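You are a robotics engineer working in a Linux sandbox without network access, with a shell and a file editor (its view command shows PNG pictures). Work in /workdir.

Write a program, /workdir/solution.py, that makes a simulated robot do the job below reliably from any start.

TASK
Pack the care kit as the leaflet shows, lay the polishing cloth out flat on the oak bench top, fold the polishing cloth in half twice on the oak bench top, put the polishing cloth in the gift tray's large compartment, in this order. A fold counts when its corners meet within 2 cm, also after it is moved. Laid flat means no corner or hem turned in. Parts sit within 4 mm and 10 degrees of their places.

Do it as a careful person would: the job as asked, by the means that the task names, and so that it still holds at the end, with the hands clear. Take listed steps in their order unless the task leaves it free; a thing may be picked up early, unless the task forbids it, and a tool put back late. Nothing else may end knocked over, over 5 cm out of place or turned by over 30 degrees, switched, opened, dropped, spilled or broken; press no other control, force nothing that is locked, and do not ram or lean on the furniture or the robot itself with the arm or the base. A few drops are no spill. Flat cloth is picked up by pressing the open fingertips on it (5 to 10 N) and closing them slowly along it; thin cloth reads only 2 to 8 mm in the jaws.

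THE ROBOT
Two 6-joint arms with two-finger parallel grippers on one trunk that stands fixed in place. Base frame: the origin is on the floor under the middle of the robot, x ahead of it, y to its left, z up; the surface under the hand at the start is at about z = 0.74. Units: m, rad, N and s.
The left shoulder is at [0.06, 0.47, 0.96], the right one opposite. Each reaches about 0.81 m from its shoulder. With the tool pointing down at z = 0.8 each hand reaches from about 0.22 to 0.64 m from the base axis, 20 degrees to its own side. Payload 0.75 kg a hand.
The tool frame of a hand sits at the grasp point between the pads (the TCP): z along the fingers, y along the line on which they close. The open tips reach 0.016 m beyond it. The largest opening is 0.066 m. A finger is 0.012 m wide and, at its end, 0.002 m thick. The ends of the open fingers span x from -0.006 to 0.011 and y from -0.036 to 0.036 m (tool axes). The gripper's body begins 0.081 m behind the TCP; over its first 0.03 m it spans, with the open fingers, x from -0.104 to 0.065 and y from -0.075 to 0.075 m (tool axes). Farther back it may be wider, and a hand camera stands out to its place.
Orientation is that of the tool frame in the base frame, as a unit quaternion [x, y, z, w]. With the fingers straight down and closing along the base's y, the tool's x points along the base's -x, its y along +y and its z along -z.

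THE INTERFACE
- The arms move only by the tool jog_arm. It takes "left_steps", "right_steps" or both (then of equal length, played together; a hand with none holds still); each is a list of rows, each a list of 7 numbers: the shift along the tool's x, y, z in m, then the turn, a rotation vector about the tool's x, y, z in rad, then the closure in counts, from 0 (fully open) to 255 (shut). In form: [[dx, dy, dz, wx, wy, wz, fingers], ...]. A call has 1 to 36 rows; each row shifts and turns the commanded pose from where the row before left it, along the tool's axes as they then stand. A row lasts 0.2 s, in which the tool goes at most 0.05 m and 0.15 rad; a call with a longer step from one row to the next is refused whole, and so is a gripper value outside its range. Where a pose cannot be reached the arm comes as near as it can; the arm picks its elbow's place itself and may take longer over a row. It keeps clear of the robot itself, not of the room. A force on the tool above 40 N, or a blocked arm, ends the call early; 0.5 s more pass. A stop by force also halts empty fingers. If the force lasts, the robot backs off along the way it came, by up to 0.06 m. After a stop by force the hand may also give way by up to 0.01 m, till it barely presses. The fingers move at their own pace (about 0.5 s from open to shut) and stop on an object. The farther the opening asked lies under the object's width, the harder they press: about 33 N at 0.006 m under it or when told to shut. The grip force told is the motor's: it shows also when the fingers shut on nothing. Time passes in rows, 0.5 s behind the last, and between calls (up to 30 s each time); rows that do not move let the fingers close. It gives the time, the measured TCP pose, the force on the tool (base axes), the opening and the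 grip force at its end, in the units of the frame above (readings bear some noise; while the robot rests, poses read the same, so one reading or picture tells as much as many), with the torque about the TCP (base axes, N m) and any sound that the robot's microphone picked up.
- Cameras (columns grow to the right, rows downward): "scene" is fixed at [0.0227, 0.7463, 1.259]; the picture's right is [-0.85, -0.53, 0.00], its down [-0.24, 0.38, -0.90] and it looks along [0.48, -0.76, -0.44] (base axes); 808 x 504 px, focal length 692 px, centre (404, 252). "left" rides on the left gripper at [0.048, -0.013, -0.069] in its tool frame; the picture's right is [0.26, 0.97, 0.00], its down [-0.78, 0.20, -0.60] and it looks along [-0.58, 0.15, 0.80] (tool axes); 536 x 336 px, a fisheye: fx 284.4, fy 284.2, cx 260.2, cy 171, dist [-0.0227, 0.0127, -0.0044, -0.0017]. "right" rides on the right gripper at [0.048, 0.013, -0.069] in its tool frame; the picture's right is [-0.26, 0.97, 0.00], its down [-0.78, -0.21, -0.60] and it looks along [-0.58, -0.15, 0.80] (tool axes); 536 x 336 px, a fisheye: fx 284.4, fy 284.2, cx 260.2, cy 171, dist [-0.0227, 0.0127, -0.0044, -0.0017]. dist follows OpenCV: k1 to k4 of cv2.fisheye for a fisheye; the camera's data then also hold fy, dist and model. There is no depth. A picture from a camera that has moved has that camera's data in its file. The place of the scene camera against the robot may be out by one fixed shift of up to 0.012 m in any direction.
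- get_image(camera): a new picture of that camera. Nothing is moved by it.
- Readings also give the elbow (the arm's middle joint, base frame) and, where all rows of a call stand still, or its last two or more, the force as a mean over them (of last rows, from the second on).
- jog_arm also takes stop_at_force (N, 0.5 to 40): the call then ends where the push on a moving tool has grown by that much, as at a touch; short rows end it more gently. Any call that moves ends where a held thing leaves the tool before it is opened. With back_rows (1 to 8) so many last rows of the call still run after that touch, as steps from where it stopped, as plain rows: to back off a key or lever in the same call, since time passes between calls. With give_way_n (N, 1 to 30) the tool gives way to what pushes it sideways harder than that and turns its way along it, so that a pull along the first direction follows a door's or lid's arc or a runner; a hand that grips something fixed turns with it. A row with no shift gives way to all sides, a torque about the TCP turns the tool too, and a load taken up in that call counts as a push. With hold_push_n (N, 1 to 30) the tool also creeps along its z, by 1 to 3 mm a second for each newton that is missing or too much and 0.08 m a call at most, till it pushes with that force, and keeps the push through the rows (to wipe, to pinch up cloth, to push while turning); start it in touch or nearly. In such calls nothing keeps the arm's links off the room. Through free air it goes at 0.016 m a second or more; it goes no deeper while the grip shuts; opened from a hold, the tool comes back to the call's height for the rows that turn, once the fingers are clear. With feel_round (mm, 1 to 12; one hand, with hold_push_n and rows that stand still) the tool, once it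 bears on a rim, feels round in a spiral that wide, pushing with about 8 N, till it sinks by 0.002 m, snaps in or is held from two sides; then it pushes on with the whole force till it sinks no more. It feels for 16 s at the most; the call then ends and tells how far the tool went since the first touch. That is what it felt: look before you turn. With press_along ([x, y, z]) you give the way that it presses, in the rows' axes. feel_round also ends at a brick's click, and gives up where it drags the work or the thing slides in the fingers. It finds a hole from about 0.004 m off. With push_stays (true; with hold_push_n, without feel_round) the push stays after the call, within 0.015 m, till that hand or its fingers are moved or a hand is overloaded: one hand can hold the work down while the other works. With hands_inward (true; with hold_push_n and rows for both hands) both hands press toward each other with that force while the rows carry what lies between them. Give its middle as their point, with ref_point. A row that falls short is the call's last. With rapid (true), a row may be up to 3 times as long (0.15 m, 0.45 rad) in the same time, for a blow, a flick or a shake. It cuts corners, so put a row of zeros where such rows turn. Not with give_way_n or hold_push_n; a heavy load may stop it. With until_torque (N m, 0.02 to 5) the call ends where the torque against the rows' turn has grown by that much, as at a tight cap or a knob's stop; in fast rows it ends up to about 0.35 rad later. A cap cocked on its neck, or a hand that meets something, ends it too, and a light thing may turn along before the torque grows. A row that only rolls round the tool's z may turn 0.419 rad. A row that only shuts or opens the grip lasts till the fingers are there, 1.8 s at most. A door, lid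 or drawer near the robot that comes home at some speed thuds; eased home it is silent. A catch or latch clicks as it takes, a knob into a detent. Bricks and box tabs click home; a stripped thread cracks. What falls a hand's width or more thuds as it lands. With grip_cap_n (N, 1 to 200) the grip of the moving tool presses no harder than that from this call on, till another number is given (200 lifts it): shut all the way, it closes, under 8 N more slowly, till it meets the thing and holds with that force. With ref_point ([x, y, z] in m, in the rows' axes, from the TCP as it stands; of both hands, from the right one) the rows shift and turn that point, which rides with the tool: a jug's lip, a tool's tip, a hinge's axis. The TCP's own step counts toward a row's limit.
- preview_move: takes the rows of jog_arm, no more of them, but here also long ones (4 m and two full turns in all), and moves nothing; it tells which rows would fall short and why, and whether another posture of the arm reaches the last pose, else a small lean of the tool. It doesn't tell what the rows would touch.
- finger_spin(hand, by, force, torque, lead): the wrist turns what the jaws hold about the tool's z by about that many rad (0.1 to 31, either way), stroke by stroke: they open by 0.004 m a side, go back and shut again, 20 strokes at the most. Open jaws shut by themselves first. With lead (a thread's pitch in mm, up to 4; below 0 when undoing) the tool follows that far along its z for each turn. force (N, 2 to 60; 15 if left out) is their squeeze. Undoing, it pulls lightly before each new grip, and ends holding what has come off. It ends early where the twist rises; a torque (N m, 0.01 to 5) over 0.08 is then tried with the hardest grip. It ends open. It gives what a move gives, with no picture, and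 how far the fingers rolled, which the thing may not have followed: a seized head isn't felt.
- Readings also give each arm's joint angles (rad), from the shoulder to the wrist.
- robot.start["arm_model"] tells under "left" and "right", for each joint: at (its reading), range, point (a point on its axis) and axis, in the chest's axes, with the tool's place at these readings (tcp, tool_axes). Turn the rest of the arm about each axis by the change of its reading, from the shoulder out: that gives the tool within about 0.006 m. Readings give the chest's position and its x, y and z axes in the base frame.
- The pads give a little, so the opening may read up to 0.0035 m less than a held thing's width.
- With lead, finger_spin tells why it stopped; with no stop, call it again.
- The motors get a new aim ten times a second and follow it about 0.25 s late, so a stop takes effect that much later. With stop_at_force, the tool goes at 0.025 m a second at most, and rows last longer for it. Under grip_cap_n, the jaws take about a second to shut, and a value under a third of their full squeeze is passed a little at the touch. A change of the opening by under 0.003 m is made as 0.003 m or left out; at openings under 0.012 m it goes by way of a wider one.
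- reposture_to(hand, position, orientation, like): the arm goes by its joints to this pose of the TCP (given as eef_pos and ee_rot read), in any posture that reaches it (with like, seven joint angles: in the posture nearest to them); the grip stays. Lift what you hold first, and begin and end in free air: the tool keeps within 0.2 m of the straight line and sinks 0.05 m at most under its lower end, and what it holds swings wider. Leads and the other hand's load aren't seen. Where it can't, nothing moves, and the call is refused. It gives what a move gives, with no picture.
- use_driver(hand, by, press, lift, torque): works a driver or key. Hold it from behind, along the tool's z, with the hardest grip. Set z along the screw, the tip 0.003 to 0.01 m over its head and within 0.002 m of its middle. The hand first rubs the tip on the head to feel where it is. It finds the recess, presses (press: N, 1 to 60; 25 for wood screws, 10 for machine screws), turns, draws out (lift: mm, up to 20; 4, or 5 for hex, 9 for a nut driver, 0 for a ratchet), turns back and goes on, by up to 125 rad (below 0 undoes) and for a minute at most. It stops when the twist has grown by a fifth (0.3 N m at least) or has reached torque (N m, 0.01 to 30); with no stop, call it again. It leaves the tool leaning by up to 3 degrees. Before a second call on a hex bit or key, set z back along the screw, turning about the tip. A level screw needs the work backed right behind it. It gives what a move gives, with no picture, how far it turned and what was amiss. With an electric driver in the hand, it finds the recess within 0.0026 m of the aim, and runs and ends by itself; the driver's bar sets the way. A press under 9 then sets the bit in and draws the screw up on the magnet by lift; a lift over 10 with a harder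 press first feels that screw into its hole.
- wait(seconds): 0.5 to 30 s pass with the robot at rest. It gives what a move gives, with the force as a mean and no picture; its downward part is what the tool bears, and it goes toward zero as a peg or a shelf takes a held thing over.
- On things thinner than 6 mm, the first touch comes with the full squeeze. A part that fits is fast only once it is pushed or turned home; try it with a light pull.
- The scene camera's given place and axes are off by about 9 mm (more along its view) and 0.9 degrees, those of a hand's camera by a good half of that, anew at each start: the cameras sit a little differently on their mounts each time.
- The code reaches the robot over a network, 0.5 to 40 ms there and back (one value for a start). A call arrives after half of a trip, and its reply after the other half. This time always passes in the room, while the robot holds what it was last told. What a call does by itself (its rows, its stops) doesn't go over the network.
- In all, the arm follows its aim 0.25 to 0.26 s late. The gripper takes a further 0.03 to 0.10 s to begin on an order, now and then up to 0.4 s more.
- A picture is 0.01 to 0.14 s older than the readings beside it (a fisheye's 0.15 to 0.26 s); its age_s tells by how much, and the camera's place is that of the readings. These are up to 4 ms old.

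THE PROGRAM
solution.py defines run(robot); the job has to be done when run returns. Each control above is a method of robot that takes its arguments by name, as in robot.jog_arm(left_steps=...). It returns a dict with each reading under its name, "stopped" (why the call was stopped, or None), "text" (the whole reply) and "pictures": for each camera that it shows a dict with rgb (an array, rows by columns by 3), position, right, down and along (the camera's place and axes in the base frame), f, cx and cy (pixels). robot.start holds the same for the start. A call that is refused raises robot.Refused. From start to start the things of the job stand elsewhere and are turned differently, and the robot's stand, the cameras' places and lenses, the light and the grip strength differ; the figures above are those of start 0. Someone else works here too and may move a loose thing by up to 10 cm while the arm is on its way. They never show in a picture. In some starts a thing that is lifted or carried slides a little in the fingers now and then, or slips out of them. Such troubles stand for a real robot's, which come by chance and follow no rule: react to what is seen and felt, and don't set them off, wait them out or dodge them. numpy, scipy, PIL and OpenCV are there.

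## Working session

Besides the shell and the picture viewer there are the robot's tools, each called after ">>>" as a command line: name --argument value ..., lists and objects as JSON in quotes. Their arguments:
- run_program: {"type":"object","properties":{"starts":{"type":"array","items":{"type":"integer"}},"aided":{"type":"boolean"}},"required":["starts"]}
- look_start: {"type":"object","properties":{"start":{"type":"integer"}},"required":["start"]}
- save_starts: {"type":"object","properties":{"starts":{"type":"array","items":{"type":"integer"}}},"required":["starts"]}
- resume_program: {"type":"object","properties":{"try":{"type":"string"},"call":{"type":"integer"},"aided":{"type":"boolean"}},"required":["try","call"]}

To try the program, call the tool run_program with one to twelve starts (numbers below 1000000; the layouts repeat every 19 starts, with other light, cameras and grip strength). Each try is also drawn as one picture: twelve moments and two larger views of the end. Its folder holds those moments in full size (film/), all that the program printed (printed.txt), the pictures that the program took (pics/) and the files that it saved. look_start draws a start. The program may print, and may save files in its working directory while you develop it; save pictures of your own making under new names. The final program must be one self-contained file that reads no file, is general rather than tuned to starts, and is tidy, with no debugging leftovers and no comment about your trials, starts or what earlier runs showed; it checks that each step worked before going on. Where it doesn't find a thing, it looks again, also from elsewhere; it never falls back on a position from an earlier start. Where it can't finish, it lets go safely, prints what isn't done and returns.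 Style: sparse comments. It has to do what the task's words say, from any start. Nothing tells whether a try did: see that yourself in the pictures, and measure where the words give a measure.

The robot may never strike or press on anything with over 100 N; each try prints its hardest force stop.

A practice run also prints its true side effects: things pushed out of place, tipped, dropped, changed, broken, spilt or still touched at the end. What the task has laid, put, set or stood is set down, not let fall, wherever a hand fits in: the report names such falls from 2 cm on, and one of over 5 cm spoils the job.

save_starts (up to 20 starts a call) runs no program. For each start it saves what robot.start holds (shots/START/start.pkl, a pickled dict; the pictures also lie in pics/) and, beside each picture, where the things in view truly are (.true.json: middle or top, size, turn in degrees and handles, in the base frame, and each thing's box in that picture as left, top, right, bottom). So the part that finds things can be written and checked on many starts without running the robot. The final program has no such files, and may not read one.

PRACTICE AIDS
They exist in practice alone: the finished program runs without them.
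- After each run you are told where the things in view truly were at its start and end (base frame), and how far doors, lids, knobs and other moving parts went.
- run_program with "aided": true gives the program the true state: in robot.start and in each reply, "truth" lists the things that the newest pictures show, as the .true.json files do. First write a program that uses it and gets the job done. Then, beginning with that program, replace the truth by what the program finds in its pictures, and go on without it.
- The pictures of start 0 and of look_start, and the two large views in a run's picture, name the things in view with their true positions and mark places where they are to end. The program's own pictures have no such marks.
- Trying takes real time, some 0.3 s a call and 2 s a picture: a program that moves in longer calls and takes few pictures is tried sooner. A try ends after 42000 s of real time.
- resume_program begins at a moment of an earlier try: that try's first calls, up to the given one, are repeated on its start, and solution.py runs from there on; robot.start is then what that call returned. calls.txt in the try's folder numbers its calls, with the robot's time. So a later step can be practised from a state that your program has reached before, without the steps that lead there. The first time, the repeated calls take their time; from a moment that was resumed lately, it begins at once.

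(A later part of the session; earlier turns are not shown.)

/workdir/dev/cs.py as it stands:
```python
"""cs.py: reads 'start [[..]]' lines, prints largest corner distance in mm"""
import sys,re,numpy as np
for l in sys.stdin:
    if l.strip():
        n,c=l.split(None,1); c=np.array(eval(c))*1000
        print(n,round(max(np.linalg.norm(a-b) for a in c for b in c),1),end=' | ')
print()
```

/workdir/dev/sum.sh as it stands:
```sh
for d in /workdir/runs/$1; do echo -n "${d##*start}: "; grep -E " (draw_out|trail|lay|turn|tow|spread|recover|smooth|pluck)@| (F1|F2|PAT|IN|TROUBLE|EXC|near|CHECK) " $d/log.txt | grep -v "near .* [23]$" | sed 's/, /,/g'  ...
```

>>> run_program --starts '[213,224,225,226,227,228,229,230,231,232,233,234]' --aided true

```text
start 213: the program ran to its end; ended at 880 s after 484 calls; force stops 0; side effects: none; picture: runs/201_start213/film.png
truly, at the start (base frame, m): silver dip jar middle [0.443, 0.265, 0.772], turned -90.0 degrees; gem wash bottle middle [0.636, 0.238, 0.755], turned 85.0 degrees; rouge stick middle [0.386, 0.287, 0.78], turned -91.0 degrees; polish stick middle [0.538, 0.344, 0.75], turned -180.0 degrees; buffing block middle [0.326, 0.265, 0.771], turned -90.0 degrees; polishing cloth middle [0.523, -0.386, 0.759], its own corners [[0.632, -0.319, 0.781], [0.454, -0.287, 0.745], [0.411, -0.441, 0.745], [0.592, -0.463, 0.747]], 40% lying open; oak bench top top [0.645, 0.085, 0.74], turned -90.0 degrees; gift tray's large compartment top [0.396, 0.085, 0.745], turned -90.0 degrees; gift tray middle [0.43, 0.085, 0.753], turned -90.0 degrees; care goods board middle [0.44, 0.265, 0.744], turned -90.0 degrees; small basket middle [0.52, -0.384, 0.77], turned -106.0 degrees
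truly, at the end (base frame, m): silver dip jar middle [0.521, 0.13, 0.769], turned -110.0 degrees; gem wash bottle middle [0.521, 0.08, 0.783], turned 63.0 degrees; rouge stick middle [0.519, 0.177, 0.777], turned -108.0 degrees; polish stick middle [0.52, -0.003, 0.777], turned -63.0 degrees; buffing block middle [0.521, 0.036, 0.768], turned 91.0 degrees; polishing cloth middle [0.396, 0.08, 0.749], its own corners [[0.329, 0.01, 0.746], [0.336, 0.007, 0.752], [0.338, 0.011, 0.749], [0.336, 0.011, 0.748]], 26% lying open; oak bench top top [0.645, 0.085, 0.74], turned -90.0 degrees; gift tray's large compartment top [0.396, 0.086, 0.745], turned -90.0 degrees; small basket middle [0.518, -0.383, 0.77], turned -105.0 degrees; care goods board middle [0.44, 0.265, 0.744], turned -90.0 degrees; teal t-shirt middle [0.627, 0.63, 0.766], its own corners (two of the hem, then the upper outer ends) [[0.604, 0.685, 0.746], [0.651, 0.66, 0.742], [0.593, 0.621, 0.741], [0.773, 0.632, 0.747]], the middle of its top edge [0.665, 0.591, 0.742], 20% lying open

start 224: the program ran to its end; ended at 908 s after 507 calls; force stops 0; side effects: none; picture: runs/201_start224/film.png
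truly, at the start (base frame, m): silver dip jar middle [0.51, 0.313, 0.769], turned 91.0 degrees; gem wash bottle middle [0.389, 0.298, 0.786], turned 175.0 degrees; rouge stick middle [0.514, 0.249, 0.78], turned 118.0 degrees; polish stick middle [0.433, 0.285, 0.78], turned -125.0 degrees; buffing block middle [0.267, 0.323, 0.751], turned -74.0 degrees; polishing cloth middle [0.49, -0.396, 0.759], its own corners [[0.601, -0.333, 0.781], [0.424, -0.295, 0.745], [0.375, -0.447, 0.745], [0.555, -0.476, 0.747]], 40% lying open; oak bench top top [0.645, 0.085, 0.74], turned -90.0 degrees; gift tray's large compartment top [0.396, 0.085, 0.745], turned -90.0 degrees; gift tray middle [0.43, 0.085, 0.753], turned -90.0 degrees; care goods board middle [0.443, 0.276, 0.744], turned -99.0 degrees; small basket middle [0.487, -0.394, 0.77], turned -108.0 degrees
truly, at the end (base frame, m): silver dip jar middle [0.518, 0.128, 0.769], turned -36.0 degrees; gem wash bottle middle [0.518, 0.078, 0.783], turned -143.0 degrees; rouge stick middle [0.519, 0.175, 0.777], turned 90.0 degrees; polish stick middle [0.52, -0.004, 0.777], turned -15.0 degrees; buffing block middle [0.518, 0.034, 0.768], turned -92.0 degrees; polishing cloth middle [0.386, 0.079, 0.75], its own corners [[0.316, 0.013, 0.747], [0.316, 0.018, 0.755], [0.317, 0.02, 0.75], [0.323, 0.013, 0.748]], 26% lying open; oak bench top top [0.645, 0.085, 0.74], turned -90.0 degrees; gift tray's large compartment top [0.395, 0.084, 0.745], turned -90.0 degrees; small basket middle [0.485, -0.393, 0.77], turned -108.0 degrees; care goods board middle [0.443, 0.276, 0.744], turned -99.0 degrees

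start 225: the program ran to its end; ended at 873 s after 481 calls; force stops 0; side effects: none; picture: runs/201_start225/film.png
truly, at the start (base frame, m): silver dip jar middle [0.446, 0.282, 0.772], turned -124.0 degrees; gem wash bottle middle [0.578, 0.291, 0.786], turned -110.0 degrees; rouge stick middle [0.343, 0.338, 0.75], turned 179.0 degrees; polish stick middle [0.526, 0.342, 0.75], turned 180.0 degrees; buffing block middle [0.306, 0.265, 0.771], turned 180.0 degrees; polishing cloth middle [0.532, -0.412, 0.759], its own corners [[0.575, -0.292, 0.781], [0.416, -0.378, 0.745], [0.477, -0.525, 0.745], [0.633, -0.431, 0.747]], 40% lying open; oak bench top top [0.645, 0.085, 0.74], turned -90.0 degrees; gift tray's large compartment top [0.396, 0.085, 0.745], turned -90.0 degrees; gift tray middle [0.43, 0.085, 0.753], turned -90.0 degrees; care goods board middle [0.444, 0.26, 0.744], turned -90.0 degrees; small basket middle [0.528, -0.413, 0.77], turned -67.0 degrees
truly, at the end (base frame, m): silver dip jar middle [0.52, 0.129, 0.769], turned -166.0 degrees; gem wash bottle middle [0.52, 0.078, 0.783], turned -140.0 degrees; rouge stick middle [0.52, 0.175, 0.777], turned 65.0 degrees; polish stick middle [0.52, -0.006, 0.777], turned -49.0 degrees; buffing block middle [0.52, 0.036, 0.768], turned -90.0 degrees; polishing cloth middle [0.389, 0.082, 0.75], its own corners [[0.325, 0.012, 0.746], [0.323, 0.013, 0.753], [0.325, 0.017, 0.75], [0.333, 0.013, 0.748]], 25% lying open; oak bench top top [0.645, 0.085, 0.74], turned -90.0 degrees; gift tray's large compartment top [0.396, 0.085, 0.745], turned -90.0 degrees; small basket middle [0.526, -0.412, 0.77], turned -67.0 degrees; care goods board middle [0.444, 0.26, 0.744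], turned -90.0 degrees

start 226: the program ran to its end; ended at 923 s after 531 calls; force stops 0; side effects: none; picture: runs/201_start226/film.png
truly, at the start (base frame, m): silver dip jar middle [0.481, 0.285, 0.772], turned -170.0 degrees; gem wash bottle middle [0.542, 0.253, 0.786], turned 158.0 degrees; rouge stick middle [0.394, 0.254, 0.78], turned 77.0 degrees; polish stick middle [0.351, 0.206, 0.77], turned -150.0 degrees; buffing block middle [0.337, 0.291, 0.771], turned -96.0 degrees; polishing cloth middle [0.513, -0.339, 0.759], its own corners [[0.617, -0.265, 0.781], [0.437, -0.245, 0.745], [0.404, -0.401, 0.745], [0.586, -0.412, 0.747]], 40% lying open; oak bench top top [0.645, 0.085, 0.74], turned -90.0 degrees; gift tray's large compartment top [0.396, 0.085, 0.745], turned -90.0 degrees; care goods board middle [0.44, 0.265, 0.744], turned -90.0 degrees; gift tray middle [0.43, 0.085, 0.753], turned -90.0 degrees; small basket middle [0.509, -0.337, 0.77], turned -102.0 degrees
truly, at the end (base frame, m): silver dip jar middle [0.52, 0.127, 0.769], turned 154.0 degrees; gem wash bottle middle [0.52, 0.076, 0.783], turned 142.0 degrees; rouge stick middle [0.52, 0.175, 0.777], turned 56.0 degrees; polish stick middle [0.521, -0.006, 0.777], turned -90.0 degrees; buffing block middle [0.52, 0.033, 0.768], turned -89.0 degrees; polishing cloth middle [0.4, 0.071, 0.75], its own corners [[0.339, -0.003, 0.746], [0.338, 0.003, 0.752], [0.337, 0.003, 0.75], [0.345, -0.005, 0.748]], 25% lying open; oak bench top top [0.645, 0.085, 0.74], turned -90.0 degrees; gift tray's large compartment top [0.396, 0.084, 0.745], turned -90.0 degrees; small basket middle [0.504, -0.339, 0.77], turned -102.0 degrees; care goods board middle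 [0.44, 0.266, 0.744], turned -90.0 degrees

start 227: the program ran to its end; ended at 866 s after 503 calls; force stops 0; side effects: none; picture: runs/201_start227/film.png
truly, at the start (base frame, m): silver dip jar middle [0.404, 0.25, 0.772], turned -83.0 degrees; gem wash bottle middle [0.462, 0.25, 0.786], turned 39.0 degrees; rouge stick middle [0.344, 0.35, 0.75], turned -1.0 degrees; polish stick middle [0.411, 0.314, 0.772], turned 106.0 degrees; buffing block middle [0.3, 0.213, 0.764], turned 91.0 degrees; polishing cloth middle [0.632, -0.434, 0.759], its own corners [[0.709, -0.332, 0.781], [0.531, -0.367, 0.745], [0.547, -0.526, 0.745], [0.723, -0.481, 0.747]], 41% lying open; oak bench top top [0.645, 0.085, 0.74], turned -90.0 degrees; gift tray's large compartment top [0.396, 0.085, 0.745], turned -90.0 degrees; care goods board middle [0.44, 0.265, 0.744], turned -90.0 degrees; gift tray middle [0.43, 0.085, 0.753], turned -90.0 degrees
truly, at the end (base frame, m): silver dip jar middle [0.519, 0.129, 0.769], turned -113.0 degrees; gem wash bottle middle [0.517, 0.078, 0.783], turned -19.0 degrees; rouge stick middle [0.519, 0.175, 0.777], turned 140.0 degrees; polish stick middle [0.519, -0.006, 0.777], turned 16.0 degrees; buffing block middle [0.518, 0.034, 0.768], turned 90.0 degrees; polishing cloth middle [0.386, 0.085, 0.75], its own corners [[0.322, 0.014, 0.746], [0.317, 0.019, 0.756], [0.317, 0.023, 0.747], [0.33, 0.015, 0.747]], 27% lying open; oak bench top top [0.645, 0.085, 0.74], turned -90.0 degrees; gift tray's large compartment top [0.394, 0.085, 0.745], turned -90.0 degrees; care goods board middle [0.44, 0.265, 0.744], turned -90.0 degrees; small basket middle [0.627, -0.436, 0.77], turned -85.0 degrees

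start 228: the program ran to its end; ended at 852 s after 481 calls; force stops 0; side effects: none; picture: runs/201_start228/film.png
truly, at the start (base frame, m): silver dip jar middle [0.445, 0.251, 0.772], turned 136.0 degrees; gem wash bottle middle [0.594, 0.18, 0.755], turned -173.0 degrees; rouge stick middle [0.316, 0.266, 0.78], turned 77.0 degrees; polish stick middle [0.387, 0.24, 0.78], turned 2.0 degrees; buffing block middle [0.367, 0.295, 0.771], turned 167.0 degrees; polishing cloth middle [0.572, -0.428, 0.759], its own corners [[0.676, -0.353, 0.781], [0.496, -0.334, 0.745], [0.464, -0.491, 0.745], [0.646, -0.5, 0.747]], 40% lying open; oak bench top top [0.645, 0.085, 0.74], turned -90.0 degrees; gift tray's large compartment top [0.396, 0.085, 0.745], turned -90.0 degrees; gift tray middle [0.43, 0.085, 0.753], turned -90.0 degrees; care goods board middle [0.44, 0.265, 0.744], turned -90.0 degrees; small basket middle [0.569, -0.426, 0.77], turned -102.0 degrees
truly, at the end (base frame, m): silver dip jar middle [0.519, 0.128, 0.769], turned 126.0 degrees; gem wash bottle middle [0.521, 0.078, 0.783], turned 84.0 degrees; rouge stick middle [0.519, 0.174, 0.777], turned 79.0 degrees; polish stick middle [0.519, -0.005, 0.777], turned -74.0 degrees; buffing block middle [0.52, 0.035, 0.768], turned -90.0 degrees; polishing cloth middle [0.398, 0.073, 0.75], its own corners [[0.338, 0.004, 0.746], [0.326, 0.007, 0.75], [0.331, 0.006, 0.749], [0.343, 0.003, 0.747]], 27% lying open; oak bench top top [0.645, 0.085, 0.74], turned -90.0 degrees; gift tray's large compartment top [0.396, 0.085, 0.745], turned -90.0 degrees; care goods board middle [0.44, 0.265, 0.744], turned -90.0 degrees; small basket middle [0.568, -0.426, 0.77], turned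 -102.0 degrees

start 229: the program ran to its end; ended at 827 s after 465 calls; force stops 0; side effects: none; picture: runs/201_start229/film.png
truly, at the start (base frame, m): silver dip jar middle [0.44, 0.314, 0.769], turned 39.0 degrees; gem wash bottle middle [0.545, 0.292, 0.786], turned 25.0 degrees; rouge stick middle [0.501, 0.267, 0.78], turned -91.0 degrees; polish stick middle [0.381, 0.28, 0.78], turned 82.0 degrees; buffing block middle [0.295, 0.286, 0.771], turned -71.0 degrees; polishing cloth middle [0.577, -0.387, 0.759], its own corners [[0.698, -0.346, 0.781], [0.531, -0.275, 0.745], [0.455, -0.415, 0.745], [0.626, -0.477, 0.747]], 41% lying open; oak bench top top [0.645, 0.085, 0.74], turned -90.0 degrees; gift tray's large compartment top [0.395, 0.085, 0.745], turned -90.0 degrees; care goods board middle [0.434, 0.268, 0.744], turned -91.0 degrees; gift tray middle [0.43, 0.085, 0.753], turned -90.0 degrees; care kit leaflet middle [0.764, 0.177, 0.873], turned -80.0 degrees
truly, at the end (base frame, m): silver dip jar middle [0.52, 0.128, 0.769], turned -93.0 degrees; gem wash bottle middle [0.519, 0.078, 0.783], turned -42.0 degrees; rouge stick middle [0.518, 0.174, 0.777], turned -132.0 degrees; polish stick middle [0.518, -0.006, 0.777], turned -1.0 degrees; buffing block middle [0.519, 0.033, 0.768], turned 88.0 degrees; polishing cloth middle [0.388, 0.077, 0.75], its own corners [[0.318, 0.013, 0.746], [0.312, 0.019, 0.755], [0.313, 0.02, 0.749], [0.326, 0.011, 0.747]], 27% lying open; oak bench top top [0.645, 0.085, 0.74], turned -90.0 degrees; gift tray's large compartment top [0.396, 0.085, 0.745], turned -90.0 degrees; care goods board middle [0.434, 0.268, 0.744], turned -91.0 degrees; small basket middle [0.572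, -0.385, 0.77], turned -119.0 degrees; teal t-shirt middle [0.627, 0.631, 0.766], its own corners (two of the hem, then the upper outer ends) [[0.604, 0.686, 0.746], [0.65, 0.66, 0.742], [0.593, 0.621, 0.741], [0.773, 0.632, 0.747]], the middle of its top edge [0.665, 0.591, 0.742], 20% lying open

start 230: the program ran to its end; ended at 908 s after 526 calls; force stops 0; side effects: none; picture: runs/201_start230/film.png
truly, at the start (base frame, m): silver dip jar middle [0.404, 0.24, 0.772], turned 163.0 degrees; gem wash bottle middle [0.562, 0.265, 0.786], turned -90.0 degrees; rouge stick middle [0.507, 0.265, 0.78], turned -90.0 degrees; polish stick middle [0.352, 0.351, 0.75], turned -180.0 degrees; buffing block middle [0.305, 0.242, 0.771], turned -4.0 degrees; polishing cloth middle [0.484, -0.341, 0.759], its own corners [[0.559, -0.238, 0.781], [0.382, -0.275, 0.745], [0.4, -0.434, 0.745], [0.576, -0.387, 0.747]], 41% lying open; oak bench top top [0.645, 0.085, 0.74], turned -90.0 degrees; gift tray's large compartment top [0.396, 0.085, 0.745], turned -90.0 degrees; care goods board middle [0.44, 0.265, 0.744], turned -90.0 degrees; gift tray middle [0.43, 0.085, 0.753], turned -90.0 degrees; small basket middle [0.48, -0.34, 0.77], turned -84.0 degrees; care kit leaflet middle [0.791, 0.133, 0.873], turned -92.0 degrees
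truly, at the end (base frame, m): silver dip jar middle [0.519, 0.13, 0.769], turned 140.0 degrees; gem wash bottle middle [0.519, 0.079, 0.783], turned -113.0 degrees; rouge stick middle [0.519, 0.177, 0.777], turned -129.0 degrees; polish stick middle [0.519, -0.002, 0.777], turned 160.0 degrees; buffing block middle [0.52, 0.036, 0.768], turned 90.0 degrees; polishing cloth middle [0.397, 0.07, 0.749], its own corners [[0.336, -0.003, 0.746], [0.33, 0.004, 0.754], [0.33, 0.006, 0.75], [0.343, -0.003, 0.748]], 27% lying open; oak bench top top [0.645, 0.085, 0.74], turned -90.0 degrees; gift tray's large compartment top [0.396, 0.086, 0.745], turned -90.0 degrees; small basket middle [0.48, -0.34, 0.77], turned -84.0 degrees; care goods board middle [0.44, 0.265, 0.744], turned -90.0 degrees; teal t-shirt middle [0.627, 0.63, 0.766], its own corners (two of the hem, then the upper outer ends) [[0.604, 0.685, 0.746], [0.651, 0.66, 0.742], [0.593, 0.621, 0.741], [0.773, 0.632, 0.747]], the middle of its top edge [0.665, 0.591, 0.742], 20% lying open

start 231: the program ran to its end; ended at 889 s after 496 calls; force stops 0; side effects: none; picture: runs/201_start231/film.png
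truly, at the start (base frame, m): silver dip jar middle [0.446, 0.293, 0.772], turned 47.0 degrees; gem wash bottle middle [0.625, 0.213, 0.778], turned 59.0 degrees; rouge stick middle [0.556, 0.27, 0.78], turned -42.0 degrees; polish stick middle [0.342, 0.206, 0.77], turned -174.0 degrees; buffing block middle [0.355, 0.333, 0.751], turned 110.0 degrees; polishing cloth middle [0.482, -0.459, 0.759], its own corners [[0.591, -0.393, 0.781], [0.413, -0.36, 0.745], [0.369, -0.514, 0.745], [0.55, -0.537, 0.747]], 40% lying open; oak bench top top [0.645, 0.085, 0.74], turned -90.0 degrees; gift tray's large compartment top [0.396, 0.085, 0.745], turned -90.0 degrees; care goods board middle [0.44, 0.265, 0.744], turned -90.0 degrees; gift tray middle [0.43, 0.085, 0.753], turned -90.0 degrees
truly, at the end (base frame, m): silver dip jar middle [0.52, 0.128, 0.769], turned 28.0 degrees; gem wash bottle middle [0.52, 0.078, 0.783], turned 44.0 degrees; rouge stick middle [0.52, 0.175, 0.777], turned -70.0 degrees; polish stick middle [0.518, -0.004, 0.777], turned -126.0 degrees; buffing block middle [0.518, 0.035, 0.768], turned -90.0 degrees; polishing cloth middle [0.394, 0.074, 0.749], its own corners [[0.326, 0.009, 0.746], [0.327, 0.008, 0.754], [0.324, 0.01, 0.75], [0.331, 0.009, 0.748]], 25% lying open; oak bench top top [0.645, 0.085, 0.74], turned -90.0 degrees; gift tray's large compartment top [0.395, 0.085, 0.745], turned -90.0 degrees; small basket middle [0.475, -0.457, 0.77], turned -106.0 degrees; care goods board middle [0.44, 0.266, 0.744], turned -90.0 degrees; teal t-shirt middle [0.627, 0.63, 0.766], its own corners (two of the hem, then the upper outer ends) [[0.604, 0.685, 0.746], [0.651, 0.66, 0.742], [0.593, 0.621, 0.741], [0.773, 0.632, 0.747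]], the middle of its top edge [0.665, 0.591, 0.742], 20% lying open

start 232: the program ran to its end; ended at 864 s after 485 calls; force stops 0; side effects: none; picture: runs/201_start232/film.png
truly, at the start (base frame, m): silver dip jar middle [0.443, 0.265, 0.772], turned -90.0 degrees; gem wash bottle middle [0.636, 0.238, 0.755], turned 85.0 degrees; rouge stick middle [0.386, 0.287, 0.78], turned -91.0 degrees; polish stick middle [0.538, 0.344, 0.75], turned -180.0 degrees; buffing block middle [0.326, 0.265, 0.771], turned -90.0 degrees; polishing cloth middle [0.523, -0.386, 0.759], its own corners [[0.632, -0.319, 0.781], [0.454, -0.287, 0.745], [0.411, -0.441, 0.745], [0.592, -0.463, 0.747]], 40% lying open; oak bench top top [0.645, 0.085, 0.74], turned -90.0 degrees; gift tray's large compartment top [0.396, 0.085, 0.745], turned -90.0 degrees; gift tray middle [0.43, 0.085, 0.753], turned -90.0 degrees; care goods board middle [0.44, 0.265, 0.744], turned -90.0 degrees; small basket middle [0.52, -0.384, 0.77], turned -106.0 degrees
truly, at the end (base frame, m): silver dip jar middle [0.519, 0.128, 0.769], turned -115.0 degrees; gem wash bottle middle [0.519, 0.077, 0.783], turned 62.0 degrees; rouge stick middle [0.518, 0.176, 0.777], turned -103.0 degrees; polish stick middle [0.518, -0.004, 0.777], turned -65.0 degrees; buffing block middle [0.519, 0.035, 0.768], turned 90.0 degrees; polishing cloth middle [0.396, 0.081, 0.75], its own corners [[0.327, 0.015, 0.746], [0.325, 0.016, 0.752], [0.329, 0.018, 0.749], [0.334, 0.016, 0.748]], 25% lying open; oak bench top top [0.645, 0.085, 0.74], turned -90.0 degrees; gift tray's large compartment top [0.395, 0.085, 0.745], turned -90.0 degrees; small basket middle [0.517, -0.386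, 0.77], turned -106.0 degrees; care goods board middle [0.44, 0.265, 0.744], turned -90.0 degrees; teal t-shirt middle [0.627, 0.63, 0.766], its own corners (two of the hem, then the upper outer ends) [[0.604, 0.685, 0.746], [0.651, 0.66, 0.742], [0.593, 0.621, 0.741], [0.773, 0.632, 0.747]], the middle of its top edge [0.665, 0.591, 0.742], 20% lying open

start 233: the program ran to its end; ended at 928 s after 540 calls; force stops 0; side effects: none; picture: runs/201_start233/film.png
truly, at the start (base frame, m): silver dip jar middle [0.326, 0.266, 0.772], turned 96.0 degrees; gem wash bottle middle [0.583, 0.298, 0.786], turned 19.0 degrees; rouge stick middle [0.394, 0.249, 0.78], turned 176.0 degrees; polish stick middle [0.406, 0.348, 0.75], turned 2.0 degrees; buffing block middle [0.524, 0.285, 0.771], turned 37.0 degrees; polishing cloth middle [0.583, -0.443, 0.759], its own corners [[0.709, -0.42, 0.781], [0.555, -0.325, 0.745], [0.458, -0.453, 0.745], [0.619, -0.54, 0.747]], 41% lying open; oak bench top top [0.645, 0.085, 0.74], turned -90.0 degrees; gift tray's large compartment top [0.396, 0.085, 0.745], turned -90.0 degrees; gift tray middle [0.43, 0.085, 0.753], turned -90.0 degrees; care goods board middle [0.453, 0.269, 0.744], turned -88.0 degrees
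truly, at the end (base frame, m): silver dip jar middle [0.519, 0.129, 0.769], turned 93.0 degrees; gem wash bottle middle [0.519, 0.077, 0.783], turned -7.0 degrees; rouge stick middle [0.519, 0.175, 0.777], turned 154.0 degrees; polish stick middle [0.518, -0.004, 0.777], turned 177.0 degrees; buffing block middle [0.52, 0.035, 0.768], turned -89.0 degrees; polishing cloth middle [0.392, 0.067, 0.749], its own corners [[0.324, 0.001, 0.746], [0.321, 0.004, 0.753], [0.321, 0.01, 0.749], [0.332, -0.003, 0.748]], 26% lying open; oak bench top top [0.645, 0.085, 0.74], turned -90.0 degrees; gift tray's large compartment top [0.395, 0.085, 0.745], turned -90.0 degrees; care goods board middle [0.453, 0.269, 0.744], turned -88.0 degrees; small basket middle [0.582, -0.439, 0.77], turned -128.0 degrees

start 234: the program ran to its end; ended at 884 s after 496 calls; force stops 0; side effects: none; picture: runs/201_start234/film.png
truly, at the start (base frame, m): silver dip jar middle [0.397, 0.268, 0.772], turned -91.0 degrees; gem wash bottle middle [0.582, 0.235, 0.757], turned -102.0 degrees; rouge stick middle [0.452, 0.318, 0.772], turned 114.0 degrees; polish stick middle [0.323, 0.208, 0.768], turned 129.0 degrees; buffing block middle [0.283, 0.32, 0.768], turned -52.0 degrees; polishing cloth middle [0.525, -0.379, 0.759], its own corners [[0.608, -0.281, 0.781], [0.429, -0.306, 0.745], [0.435, -0.465, 0.745], [0.614, -0.431, 0.747]], 40% lying open; oak bench top top [0.595, 0.085, 0.74], turned -90.0 degrees; gift tray's large compartment top [0.346, 0.085, 0.745], turned -90.0 degrees; gift tray middle [0.38, 0.085, 0.753], turned -90.0 degrees; care goods board middle [0.394, 0.269, 0.744], turned -91.0 degrees; small basket middle [0.522, -0.378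, 0.77], turned -88.0 degrees
truly, at the end (base frame, m): silver dip jar middle [0.473, 0.126, 0.769], turned -109.0 degrees; gem wash bottle middle [0.473, 0.075, 0.783], turned 106.0 degrees; rouge stick middle [0.473, 0.171, 0.777], turned 78.0 degrees; polish stick middle [0.471, -0.007, 0.777], turned 163.0 degrees; buffing block middle [0.471, 0.032, 0.768], turned 90.0 degrees; polishing cloth middle [0.347, 0.076, 0.75], its own corners [[0.277, 0.012, 0.746], [0.274, 0.014, 0.754], [0.276, 0.019, 0.749], [0.284, 0.01, 0.748]], 26% lying open; oak bench top top [0.595, 0.085, 0.74], turned -90.0 degrees; gift tray's large compartment top [0.348, 0.083, 0.745], turned -90.0 degrees; care goods board middle [0.393, 0.269, 0.744], turned -91.0 degrees; small basket middle [0.52, -0.378, 0.77], turned -89.0 degrees; teal t-shirt middle [0.577, 0.631, 0.766], its own corners (two of the hem, then the upper outer ends) [[0.554, 0.686, 0.746], [0.6, 0.66, 0.742], [0.543, 0.621, 0.741], [0.723, 0.632, 0.747]], the middle of its top edge [0.615, 0.591, 0.742], 20% lying open; gift tray middle [0.383, 0.083, 0.753], turned -90.0 degrees
```

```bash
cd /workdir/dev; python3 cs.py <<'EOF'
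213 [[0.329, 0.01, 0.746], [0.336, 0.007, 0.752], [0.338, 0.011, 0.749], [0.336, 0.011, 0.748]]
224 [[0.316, 0.013, 0.747], [0.316, 0.018, 0.755], [0.317, 0.02, 0.75], [0.323, 0.013, 0.748]]
225 [[0.325, 0.012, 0.746], [0.323, 0.013, 0.753], [0.325, 0.017, 0.75], [0.333, 0.013, 0.748]]
226 [[0.339, -0.003, 0.746], [0.338, 0.003, 0.752], [0.337, 0.003, 0.75], [0.345, -0.005, 0.748]]
227 [[0.322, 0.014, 0.746], [0.317, 0.019, 0.756], [0.317, 0.023, 0.747], [0.33, 0.015, 0.747]]
228 [[0.338, 0.004, 0.746], [0.326, 0.007, 0.75], [0.331, 0.006, 0.749], [0.343, 0.003, 0.747]]
229 [[0.318, 0.013, 0.746], [0.312, 0.019, 0.755], [0.313, 0.02, 0.749], [0.326, 0.011, 0.747]]
230 [[0.336, -0.003, 0.746], [0.33, 0.004, 0.754], [0.33, 0.006, 0.75], [0.343, -0.003, 0.748]]
231 [[0.326, 0.009, 0.746], [0.327, 0.008, 0.754], [0.324, 0.01, 0.75], [0.331, 0.009, 0.748]]
232 [[0.327, 0.015, 0.746], [0.325, 0.016, 0.752], [0.329, 0.018, 0.749], [0.334, 0.016, 0.748]]
233 [[0.324, 0.001, 0.746], [0.321, 0.004, 0.753], [0.321, 0.01, 0.749], [0.332, -0.003, 0.748]]
234 [[0.277, 0.012, 0.746], [0.274, 0.014, 0.754], [0.276, 0.019, 0.749], [0.284, 0.01, 0.748]]
EOF
sh sum.sh '201_*' | cut -c1-260 | head -40; cp kit.py final_201.py
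```

```text
213 9.7 | 224 11.1 | 225 11.2 | 226 11.5 | 227 16.3 | 228 17.7 | 229 18.0 | 230 15.9 | 231 8.1 | 232 9.8 | 233 17.1 | 234 12.3 | 
213: draw_out33 u34 w00 lay00 w00 FLAT.00(350,t603) {375  F1 [[-1,0,-5],[-4,0,-2]]} u51 {419  F2 [[4,9,2],[0,6,2],[1,4,7]] 10 10} {424  PAT [[3,8,2],[0,6,2],[1,4,7]] 9 9} u26 {453  IN [[7,0,2],[9,1,3],[7,-2,6]] 9 10} {463  IN [[7,1,2],[9,1,3],[7,-3,6]] 9 10} r
224: draw_out35 u37 w99 lay99 w99 FLAT.99(373,t638) {398  F1 [[-3,-2,-3],[-8,3,-6]]} u51 {442  F2 [[-1,7,1],[-5,2,4],[-4,1,12]] 7 13} {447  PAT [[0,7,2],[-4,1,4],[-4,0,10]] 8 11} u27 {476  IN [[6,1,1],[0,7,3],[-1,6,8]] 9 11} {486  IN [[7,0,1],[1,7,3],[0,5,8]] 
225: draw_out36 u37 w98 lay98 smooth99 w00 FLAT.00(345,t594) {372  F1 [[1,-5,-7],[-8,2,-5]]} u51 {416  F2 [[1,-1,2],[-1,6,2],[3,-3,7]] 10 11} {421  PAT [[0,6,2],[1,-2,3],[3,-4,6]] 10 11} u27 {450  IN [[8,1,2],[0,5,3],[-1,2,7]] 9 10} {460  IN [[8,1,2],[0,5,4],[
226: draw_out36 u37 w98 lay98 smooth98 w99 FLAT.99(397,t649) {422  F1 [[-5,-2,-3],[-7,4,-3]]} u51 {466  F2 [[4,5,2],[-5,-1,4],[-6,-2,6]] 12 13} {471  PAT [[4,5,2],[-5,-2,4],[-6,-3,6]] 13 13} u27 {500  IN [[6,-2,2],[-2,6,4],[-1,7,6]] 11 12} {510  IN [[6,-2,2],[
227: draw_out36 u38 w99 lay99 smooth99 w97 FLAT.97(369,t603) {394  F1 [[3,-4,-6],[-10,9,-11]]} u50 {438  F2 [[-9,-2,2],[0,9,2],[-7,-2,12]] 14 16} {443  PAT [[-9,-2,2],[1,8,2],[-6,-3,12]] 14 16} u27 {472  IN [[-5,9,1],[9,0,1],[-4,5,11]] 17 17} {482  IN [[-5,9,1
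228: draw_out35 u39 w99 lay99 w00 FLAT.00(347,t588) {374  F1 [[5,-4,-11],[0,1,-2]]} u51 {418  F2 [[-4,6,2],[-4,-6,4],[-8,-6,7]] 13 14} {423  PAT [[-3,6,2],[-3,-6,3],[-7,-7,6]] 14 14} u28 {452  IN [[6,-1,1],[-7,1,3],[-9,4,5]] 16 16} {462  IN [[5,-1,1],[-7,2,3],
229: draw_out41 u41 w00 lay00 w00 FLAT.00(331,t560) {356  F1 [[1,-2,-8],[-5,1,-1]]} u51 {400  F2 [[2,7,3],[-6,-3,4],[-6,-4,10]] 14 15} {405  PAT [[2,7,2],[-6,-4,4],[-7,-7,8]] 17 18} u28 {434  IN [[8,-1,2],[-5,8,3],[-7,8,9]] 17 19} {444  IN [[8,-2,1],[-5,7,3],[
230: {158  near left polish stick -1} draw_out35 u36 w00 lay00 w00 FLAT.00(390,t639) {417  F1 [[-2,-1,-2],[-6,3,-6]]} u51 {461  F2 [[2,6,3],[-7,-3,5],[-8,-5,10]] 15 16} {466  PAT [[2,6,2],[-7,-4,4],[-8,-5,9]] 15 16} u27 {495  IN [[7,0,2],[-6,8,5],[-6,7,9]] 15 
231: draw_out34 u37 w00 lay00 w00 FLAT.00(360,t610) {387  F1 [[0,-1,-5],[-4,1,-9]]} u51 {431  F2 [[-2,4,2],[3,-4,4],[1,-1,8]] 9 10} {436  PAT [[-1,5,2],[3,-3,4],[1,-1,8]] 9 9} u27 {465  IN [[6,0,1],[-2,1,4],[1,1,8]] 8 9} {475  IN [[5,0,2],[-2,1,4],[1,-1,8]] 7 
232: draw_out37 u38 w00 lay00 w98 FLAT.98(351,t603) {376  F1 [[0,-8,-7],[-3,4,-1]]} u51 {420  F2 [[1,8,2],[0,4,3],[-1,1,6]] 8 8} {425  PAT [[1,8,2],[0,4,3],[-1,-1,6]] 9 10} u27 {454  IN [[7,0,2],[2,2,3],[-2,1,6]] 9 10} {464  IN [[7,1,2],[2,3,3],[-2,1,6]] 9 10}
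233: draw_out37 u36 w00 lay00 smooth00 smooth00 smooth00 w99 FLAT.99(404,t660) {431  F1 [[-4,-4,-6],[-11,0,-8]]} u51 {475  F2 [[-10,-2,3],[4,7,3],[-7,-5,11]] 17 18} {480  PAT [[-10,-3,2],[3,6,2],[-8,-6,8]] 16 17} u27 {509  IN [[8,-4,2],[-3,9,3],[-3,4,7]] 17 17
234: draw_out36 u37 w98 lay98 w98 FLAT.98(362,t607) {387  F1 [[0,-3,-8],[-8,1,-8]]} u51 {431  F2 [[-6,0,3],[1,7,3],[-3,0,12]] 10 12} {436  PAT [[0,7,2],[-7,0,3],[-3,-1,11]] 10 12} u27 {465  IN [[7,-2,2],[-1,7,3],[-3,3,10]] 12 14} {475  IN [[7,-2,2],[-1,7,3],[-
```

```bash
cd /workdir; cat src/m_folds.py src/n_job.py
```

```text
class Uneven(Trouble):
    """A fold has to be made anew."""


class Folder(Spreader):
    """Folds the flat cloth twice and lays it in the tray."""
    TWIST, SPAN = 0.2, 0.04

    def shift(self, outline, to, tail, slack=0.012):
        """Slides the folded cloth to a place and squares it there, its loose side toward `tail`."""
        for _ in range(4):
            by = round(wrap(bearing(tail) - bearing(self.tail) + outline.yaw()) / (math.pi / 2)) * math.pi / 2 - outline.yaw()
            if norm(to - outline.centre) < slack and abs(by) < 6.5 * slack:
                return outline
            self.turn(outline, to, by)
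            outline = self.see(0.25)
        raise Trouble("the cloth does not slide to its place")

    def midline(self, outline):
        """For each hand the end of the line that halves the cloth, and the way outward there."""
        ahead, out = self.axes(outline)
        return {arm: ((outline.corner(ahead, way) + outline.corner(-ahead, way)) / 2 + 0.001 * ahead, way)
                for arm, way in ((self.helper, -out), (self.main, out))}

    def pinch_at(self, outline, place, way):
        """The place and yaw of a pinch on the midline. Jaws set a little askew keep both halves in line."""
        return outline.hem(place, way) - 0.02 * way, outline.yaw() + self.side * (math.pi / 2 + self.TWIST)

    def foldable(self, outline):
        place, yaw = self.pinch_at(outline, *self.midline(outline)[self.helper])
        return abs(outline.yaw()) < 0.12 and next(self.stances(self.helper, [place], [yaw], self.SPAN), None) is not None

    def take_midline(self, outline):
        """Pinches both ends of the line that halves the cloth, a hand at each."""
        rig, helper, main, ends = self.rig, self.helper, self.main, self.midline(outline)
        facing = self.side_by_side({arm: self.pinch_at(outline, *ends[arm]) for arm in ends}, self.SPAN)
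        for arm in ends:
            self.recheck(arm, outline)

        def pose(arm, height):
            return tip_pose(self.pinch_at(outline, *ends[arm])[0], height, facing[arm])
        rig.move({arm: [pose(arm, 0.05), pose(arm, 0.016)] for arm in ends}, 0.08, opening=self.SPAN, trust=1)
        rig.move({helper: [pose(helper, 0.006)], main: [pose(main, 0.003)]}, 0.04, trust=0)
        self.press(main, [(main.aim(), self.SPAN)] * 4, 5)
        for arm in ends:
            self.gather(arm)
        self.lift(helper, main, rise=0.02, still=2)
        if not (self.holds(helper) and self.holds(main)):
            self.let_go(helper, main, opening=0.025)
            raise Trouble("the cloth cannot be pinched")

    def first_fold(self, outline):
        """Lets the cloth hang doubled from its middle line, and draws it onto the bench with the fold toward the tray."""
        self.take_midline(outline)
        holds = {arm: (at(arm.tips(), 0), arm.aim()[1]) for arm in self.rig.arms}
        middle, end = at(self.helper.tips() + self.main.tips(), 0) / 2, self.spot(0.155, 0.045)
        start = end + 0.18 * self.out

        def pose(arm, place, height, share, lean=0.0):
            (tips, R), turn = holds[arm], rz(-share * (self.side * math.pi / 2 + outline.yaw()))
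            R = rot(np.cross(self.out, UP) * lean) @ turn @ blend(R, downward(bearing(-R[:, 0])), share)
            return self.over(arm, place + turn @ (tips - middle), height, R)
        up = [(middle, 0.15, 0)] + [(middle + t * (start - middle), 0.16, t) for t in (0.25, 0.5, 0.75, 1)]
        down = [(start + t * (end - start), height, 1, lean) for t, height, lean in
                ((0, 0.134, 0), (0.2, 0.122, 0), (0.38, 0.106, 0.03), (0.6, 0.072, 0.1), (0.78, 0.04, 0.2), (0.91, 0.022, 0.3), (1, 0.014, 0.3))]
        for marks, still in (([(middle, 0.09, 0)], 2), (up, 5), (down, 0)):
            self.rig.move({arm: [pose(arm, *mark) for mark in marks] for arm in holds}, 0.1, still=still)
        self.let_go(*holds, opening=0.025)
        self.last_seen, self.tail = end + 0.07 * self.out, self.out

    def take_fold(self, arm, outline, place, inward):
        """Slips one finger, held as flat as there is room for, under a folded edge and shuts the jaws while they go on inward."""
        def pose(depth, height, opening=0.028):
            return finger_pose(edge + depth * inward, self.floor(edge) + height, R, opening)
        edge = outline.hem(place(), -inward)
        for lean in (0.78, 0.74, 0.66, 0.55):
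            R = downward(wrap(2 * bearing(inward) + math.pi) / 2, lean, bearing(inward))
            if arm.solve(*pose(-0.02, 0), 0.002) is not None and self.rig.hand_gap(pose(-0.014, 0.002), 0.028, ("bench",)) > 0:
                break
        for bite in (0.008, 0.013, 0.018):
            self.hover(arm, outline.hem(place(), -inward), R, 0.04)
            self.recheck(arm, outline)
            edge = outline.hem(place(), -inward)
            if self.rig.hand_gap(pose(-0.014, 0.006), 0.028, ("bench",)) < 0:
                raise Trouble("the hand has no room at the cloth")
            self.rig.move({arm: [pose(-0.014, 0.04), pose(-0.014, 0.014)]}, 0.08, opening=0.028, trust=1)
            self.rig.move({arm: [pose(-0.014, 0.001)]}, 0.04, trust=0)
            steps = [(-0.014, 0.028), *np.linspace((-0.014, 0.028), (bite, 0.028), 5),
                     *np.linspace((bite, 0.028), (bite + 0.012, 0), 8)] + [(bite + 0.012, 0)] * 2
            self.press(arm, [(pose(depth, 0.001, width), width) for depth, width in steps], 3)
            if self.holds(arm):
                return
            self.let_go(arm, opening=0.02)
        raise Trouble("the cloth cannot be taken by its fold")

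    def take_corners(self, outline, entry, low):
        """Runs a finger under the strip's raised end and along it to the free corners, and shuts the jaws on both."""
        rig, arm, (ahead, out) = self.rig, self.main, self.axes(outline)
        R = rot(np.cross(UP, out) * 0.45) @ downward(bearing(-out), 0.72, bearing(ahead))
        rig.go(arm, arm.solve(*finger_pose(outline.corner(-ahead, out), 0.05, R, 0.05)), 0.05, alone=False, still=1)
        outline.refresh(rig.look(arm))
        start, clamp = entry - 0.015 * ahead, outline.corner(-ahead, out) - 0.027 * out + 0.017 * ahead
        with contextlib.suppress(Stopped):
            rig.move({arm: [finger_pose(start, height, R, 0.05) for height in (0.025, 0.014)]}, 0.08, trust=1)
            rig.move({arm: [finger_pose(p, low, R, 0.05) for p in (start, entry + 0.018 * ahead, clamp)]}, 0.04, still=1)
            rig.play({arm: self.rows(arm, [(finger_pose(clamp, low, R, w), w) for w in np.r_[np.linspace(0.05, 0, 10), 0, 0]])})
        if not (self.holds(arm) and self.holds(self.helper)):
            rig.move({arm: [(arm.aim()[0] + 0.01 * UP, R)]}, 0.02, opening=max(arm.opening, 0.012))
            rig.move({arm: [(arm.aim()[0] - 0.03 * R[:, 2], R)]}, 0.05)

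    def take_end(self, outline, slack):
        """Takes the strip's near end, with one hand at the fold and one at the free corners."""
        def fold_end():
            if not outline.even(slack):
                raise Uneven("the first fold is uneven")
            return outline.corner(-ahead, -out) + 0.014 * ahead
        rig, helper, (ahead, out) = self.rig, self.helper, self.axes(outline)
        rig.park(self.main)
        self.take_fold(helper, outline, fold_end, out)
        hold, first, R = at(helper.tips(), 0), helper.aim()[1], downward(bearing(ahead), 0.9, bearing(out))
        rig.move({helper: [self.over(helper, hold + 0.005 * out, 0.044, R)]}, 0.08, still=1, trust=1)
        for height, aside, low in ((0.055, 0.042, 0.007), (0.065, 0.032, 0.003)):
            if self.holds(helper) and not self.holds(self.main):
                for _ in range(3):
                    if helper.tips()[2] < BENCH_Z + height - 0.007:
                        rig.move({helper: [self.over(helper, hold + 0.16 * height * out, height, R)]}, 0.08, still=1, trust=0.8)
                self.take_corners(outline, outline.hem(hold + aside * out, -ahead), low)
        if not (self.holds(helper) and self.holds(self.main)):
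            rig.move({helper: [self.over(helper, hold, 0.012, first)]}, 0.08)
            self.let_go(helper, opening=0.02)
            raise Trouble("the strip's end cannot be taken")

    def second_fold(self, outline, slack):
        """Turns the strip's near end over onto its far one, which the lift draws into the reach of both hands."""
        outline = self.shift(outline, self.spot(0.475 - self.origin[0], 0.153), self.out)
        rig, helper, main, before, (ahead, out) = self.rig, self.helper, self.main, copy.copy(outline), self.axes(outline)
        corner, hem = before.corner(ahead, out), unit(before.corner(ahead, -out) - before.corner(ahead, out))
        self.take_end(outline, slack)
        goals = {helper: corner + (0.029 + min(0.093, norm(main.tips() - helper.tips()))) * hem, main: corner + 0.029 * hem}

        def facing(arm, share):
            def curve(*values):
                return np.interp(share, (0.1, 0.3, 0.5, 1), values)
            if arm is main:
                R = downward(bearing(-out), curve(0.7, 0.3, 0, -0.7), bearing(ahead))
                return rot(np.cross(UP, out) * curve(0.2, 0.15, 0.3, 0.3)) @ R
            R = downward(0, curve(0.9, 0.75, 0.55, 0.55), bearing(self.out))
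            return rz(-0.3 * self.side * share) @ R @ rz(self.side * min(1.9, 2.5 * share))

        def taut(arm, share):
            # A slack hem would run a pleat into the fold, and a taut one would jerk the corners as it is let go.
            return goals[arm] + (arm is helper) * np.interp(share, (0.7, 0.9), (0.012, 0)) * hem

        def raised(arm, far, height, share):
            top = taut(arm, share) + (max(self.front + 0.062, 0.29) - goals[arm][0]) * ahead
            return self.over(arm, arm.tips() + far * (top - arm.tips()), height, facing(arm, share))

        def swung(arm, back, height, share, miss=0):
            return self.over(arm, moved(taut(arm, share) - back * ahead) + miss, height, facing(arm, share))
        rig.move({arm: [raised(arm, *mark) for mark in ((0.2, 0.053, 0.1), (0.7, 0.12, 0.3), (1, 0.175, 0.5))] for arm in goals}, 0.1, still=2)
        for marks in (((0.145, 0.113, 0.52), (0.113, 0.08, 0.68)), ((0.08, 0.055, 0.79), (0.048, 0.042, 0.89))):
            moved = before.slide([rig.look(arm) for arm in goals], ahead, 0.07, 0.23)
            rig.move({arm: [swung(arm, *mark) for mark in marks] for arm in goals}, 0.1, still=2)
        miss = cloth_tip(rig.look(main), moved(corner), unit(moved(corner) - moved(corner - ahead - out))) - moved(corner)
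        rig.move({arm: [swung(arm, 0.03, 0.034, 0.94, miss + 0.007 * out), swung(arm, 0.023, 0.017, 1, miss)] for arm in goals}, 0.06, still=1)
        rig.play({arm: self.rows(arm, [((p + (arm is main) * R[:, 1] * np.sign(R[2, 1]) * w / 2, R), w) for w in (0.009, 0.018)])
                  for arm in goals for p, R in [arm.aim()]}, trust=0)
        rig.move({arm: [(p + far * (1 if arm is main else 0.3) * ahead + rise * UP, R)
                        for far, rise in ((0.015, 0.004), (0.032, 0.012), (0.036, 0.06))]
                  for arm in goals for p, R in [arm.aim()]}, 0.01)
        self.last_seen, self.tail = moved(before.centre + 0.07 * ahead), unit(ahead + out)

    def stow(self, outline):
        """Turns the packet's last fold toward the tray, and draws it by that fold into the large compartment."""
        find_tray(self.rig, self.tray, self.main)
        if not self.floor(outline.centre - 0.04 * self.out):
            outline = self.shift(outline, self.spot(0.125, 0.235), self.out - self.AHEAD, 0.04)
        arm, (ahead, out) = self.helper if self.floor(outline.centre - 0.04 * self.out) else self.main, self.axes(outline)
        self.take_fold(arm, outline, lambda: outline.centre - 0.07 * out - 0.005 * ahead, out)
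        middle, inward = at(self.tray.world([-0.04, 0, 0]), 0), -rz(self.tray.yaw) @ self.out
        start, first, last = at(arm.tips(), 0), arm.aim()[1], downward(self.tray.yaw + 0.1 * self.side)
        self.last_seen = middle = middle + (start - outline.centre) @ ahead * heading(self.tray.yaw)
        marks = [(start + 0.02 * inward, 0.04, 0.2)] + [
            (middle + far * inward, height, share) for far, height, share in ((-0.14, 0.065, 0.6), (-0.06, 0.065, 1), (0.018, 0.05, 1))
            if far > (start - middle) @ inward + 0.02] + [(middle + 0.045 * inward, 0.016, 1)]
        self.rig.move({arm: [self.over(arm, place, height, blend(first, last, t)) for place, height, t in marks]}, 0.1, trust=1)
        self.let_go(arm, opening=0.03, rise=0.09)

    def pat(self, outline):
        """Pats down the loose corners of the packet."""
        arm, floor, edges = self.main, self.floor(outline.centre), [way * np.sign(way @ self.tail) for way in self.axes(outline)]
        corner, way = outline.corner(*edges), unit(sum(edges))
        R = self.stance(arm, [corner - 0.016 * way], sorted([bearing(way), bearing(-way)], key=abs), 0.006, 0.4, 3 * floor)
        self.hover(arm, corner - 0.026 * way, R, 0.006)
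        self.rig.move({arm: [tip_pose(corner - 0.026 * way, floor + 0.035, R)]}, 0.08, trust=1, still=1)
        self.rig.move({arm: [tip_pose(corner - inset * way, floor + height, R) for inset, height in ((0.018, 0.017), (0.016, 0.003))]},
                      0.04, trust=0, still=10)
        self.lift(arm)

    def finish(self):
        """Looks at the cloth after each step and does what its shape calls for; an uneven fold is opened out again."""
        attempts, touches, even, self.last_seen = 0, [], True, self.see_basket().place
        for _ in range(16):
            try:
                outline, slack = attempts and self.see(0.25), 0.002 * (attempts - 1)
                if outline and outline.folded(2, slack + 0.012) and self.floor(outline.centre):
                    if self.tray.compartment_gap(outline.hem(outline.centre, self.out)) < -0.005 and len(touches) < 2:
                        touches.append(self.stow)
                    elif self.pat not in touches:
                        touches.append(self.pat)
                    elif self.tray.compartment_gap(outline.points) > -0.02:
                        return
                    else:
                        break
                    touches[-1](outline)
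                elif outline and outline.folded(2, slack):
                    with contextlib.suppress(Trouble):
                        self.pat(outline)
                    self.stow(outline)
                elif outline and outline.folded(1, slack) and even:
                    self.second_fold(outline, slack)
                else:
                    attempts, touches, even = attempts + 1, [], True
                    self.first_fold(self.spread(self.foldable, shake_out=attempts > 1 and outline.share < 0.4))
            except Trouble as trouble:
                even = not isinstance(trouble, Uneven)
                self.recover()
                if self.rig.clock > self.deadline:
                    raise
        raise Trouble("the cloth does not lie evenly folded in the compartment")


class Job:
    """The steps of the task."""

    def __init__(self, rig):
        self.rig, self.folder = rig, None
        self.tray, views = survey(rig)
        self.bench = Bench(views, self.tray)
        rig.room.update(self.bench.solids)
        self.basket = self.find_basket(views)
        rig.room["basket"] = self.basket.solids()
        self.side = 1 if self.basket.place[1] > self.tray.place[1] else -1
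        self.packer = Packer(rig, self.tray, self.bench, rig.right if self.side > 0 else rig.left)
        self.packer.review(views)

    def find_basket(self, views):
        for ahead in (0.38, 0.32, 0.35):
            cloth = Outline(views[-12:], BENCH_Z + 0.02)
            basket = Basket.find(views, cloth.centre) if cloth.share >= 0.04 else None
            if basket:
                return basket
            views = sweep(self.rig, ahead)
        raise Trouble("the basket with the cloth was not found")

    def fold(self):
        self.folder = Folder(self.rig, self.tray, self.bench, self.basket, self.side)
        self.folder.finish()

    def tidy(self):
        self.folder.move_basket(self.basket)

    def clear_hands(self):
            self.packer.free_hand()
            if self.folder:
                self.folder.recover()
        for arm in self.rig.arms:
            with contextlib.suppress(Trouble):
                self.rig.park(arm)


def run(robot):
    try:
        job = Job(Rig(robot))
    except Exception as error:
        print("Nothing is done:", error)
        return
    for name, step in (("packing the care kit", job.packer.pack), ("folding the cloth and putting it in the tray", job.fold),
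                       ("putting the basket back", job.tidy), ("the last check of the care kit", job.packer.pack)):
        try:
            step()
        except Exception as error:
            print(f"Not done: {name} ({error})")
        job.clear_hands()
```

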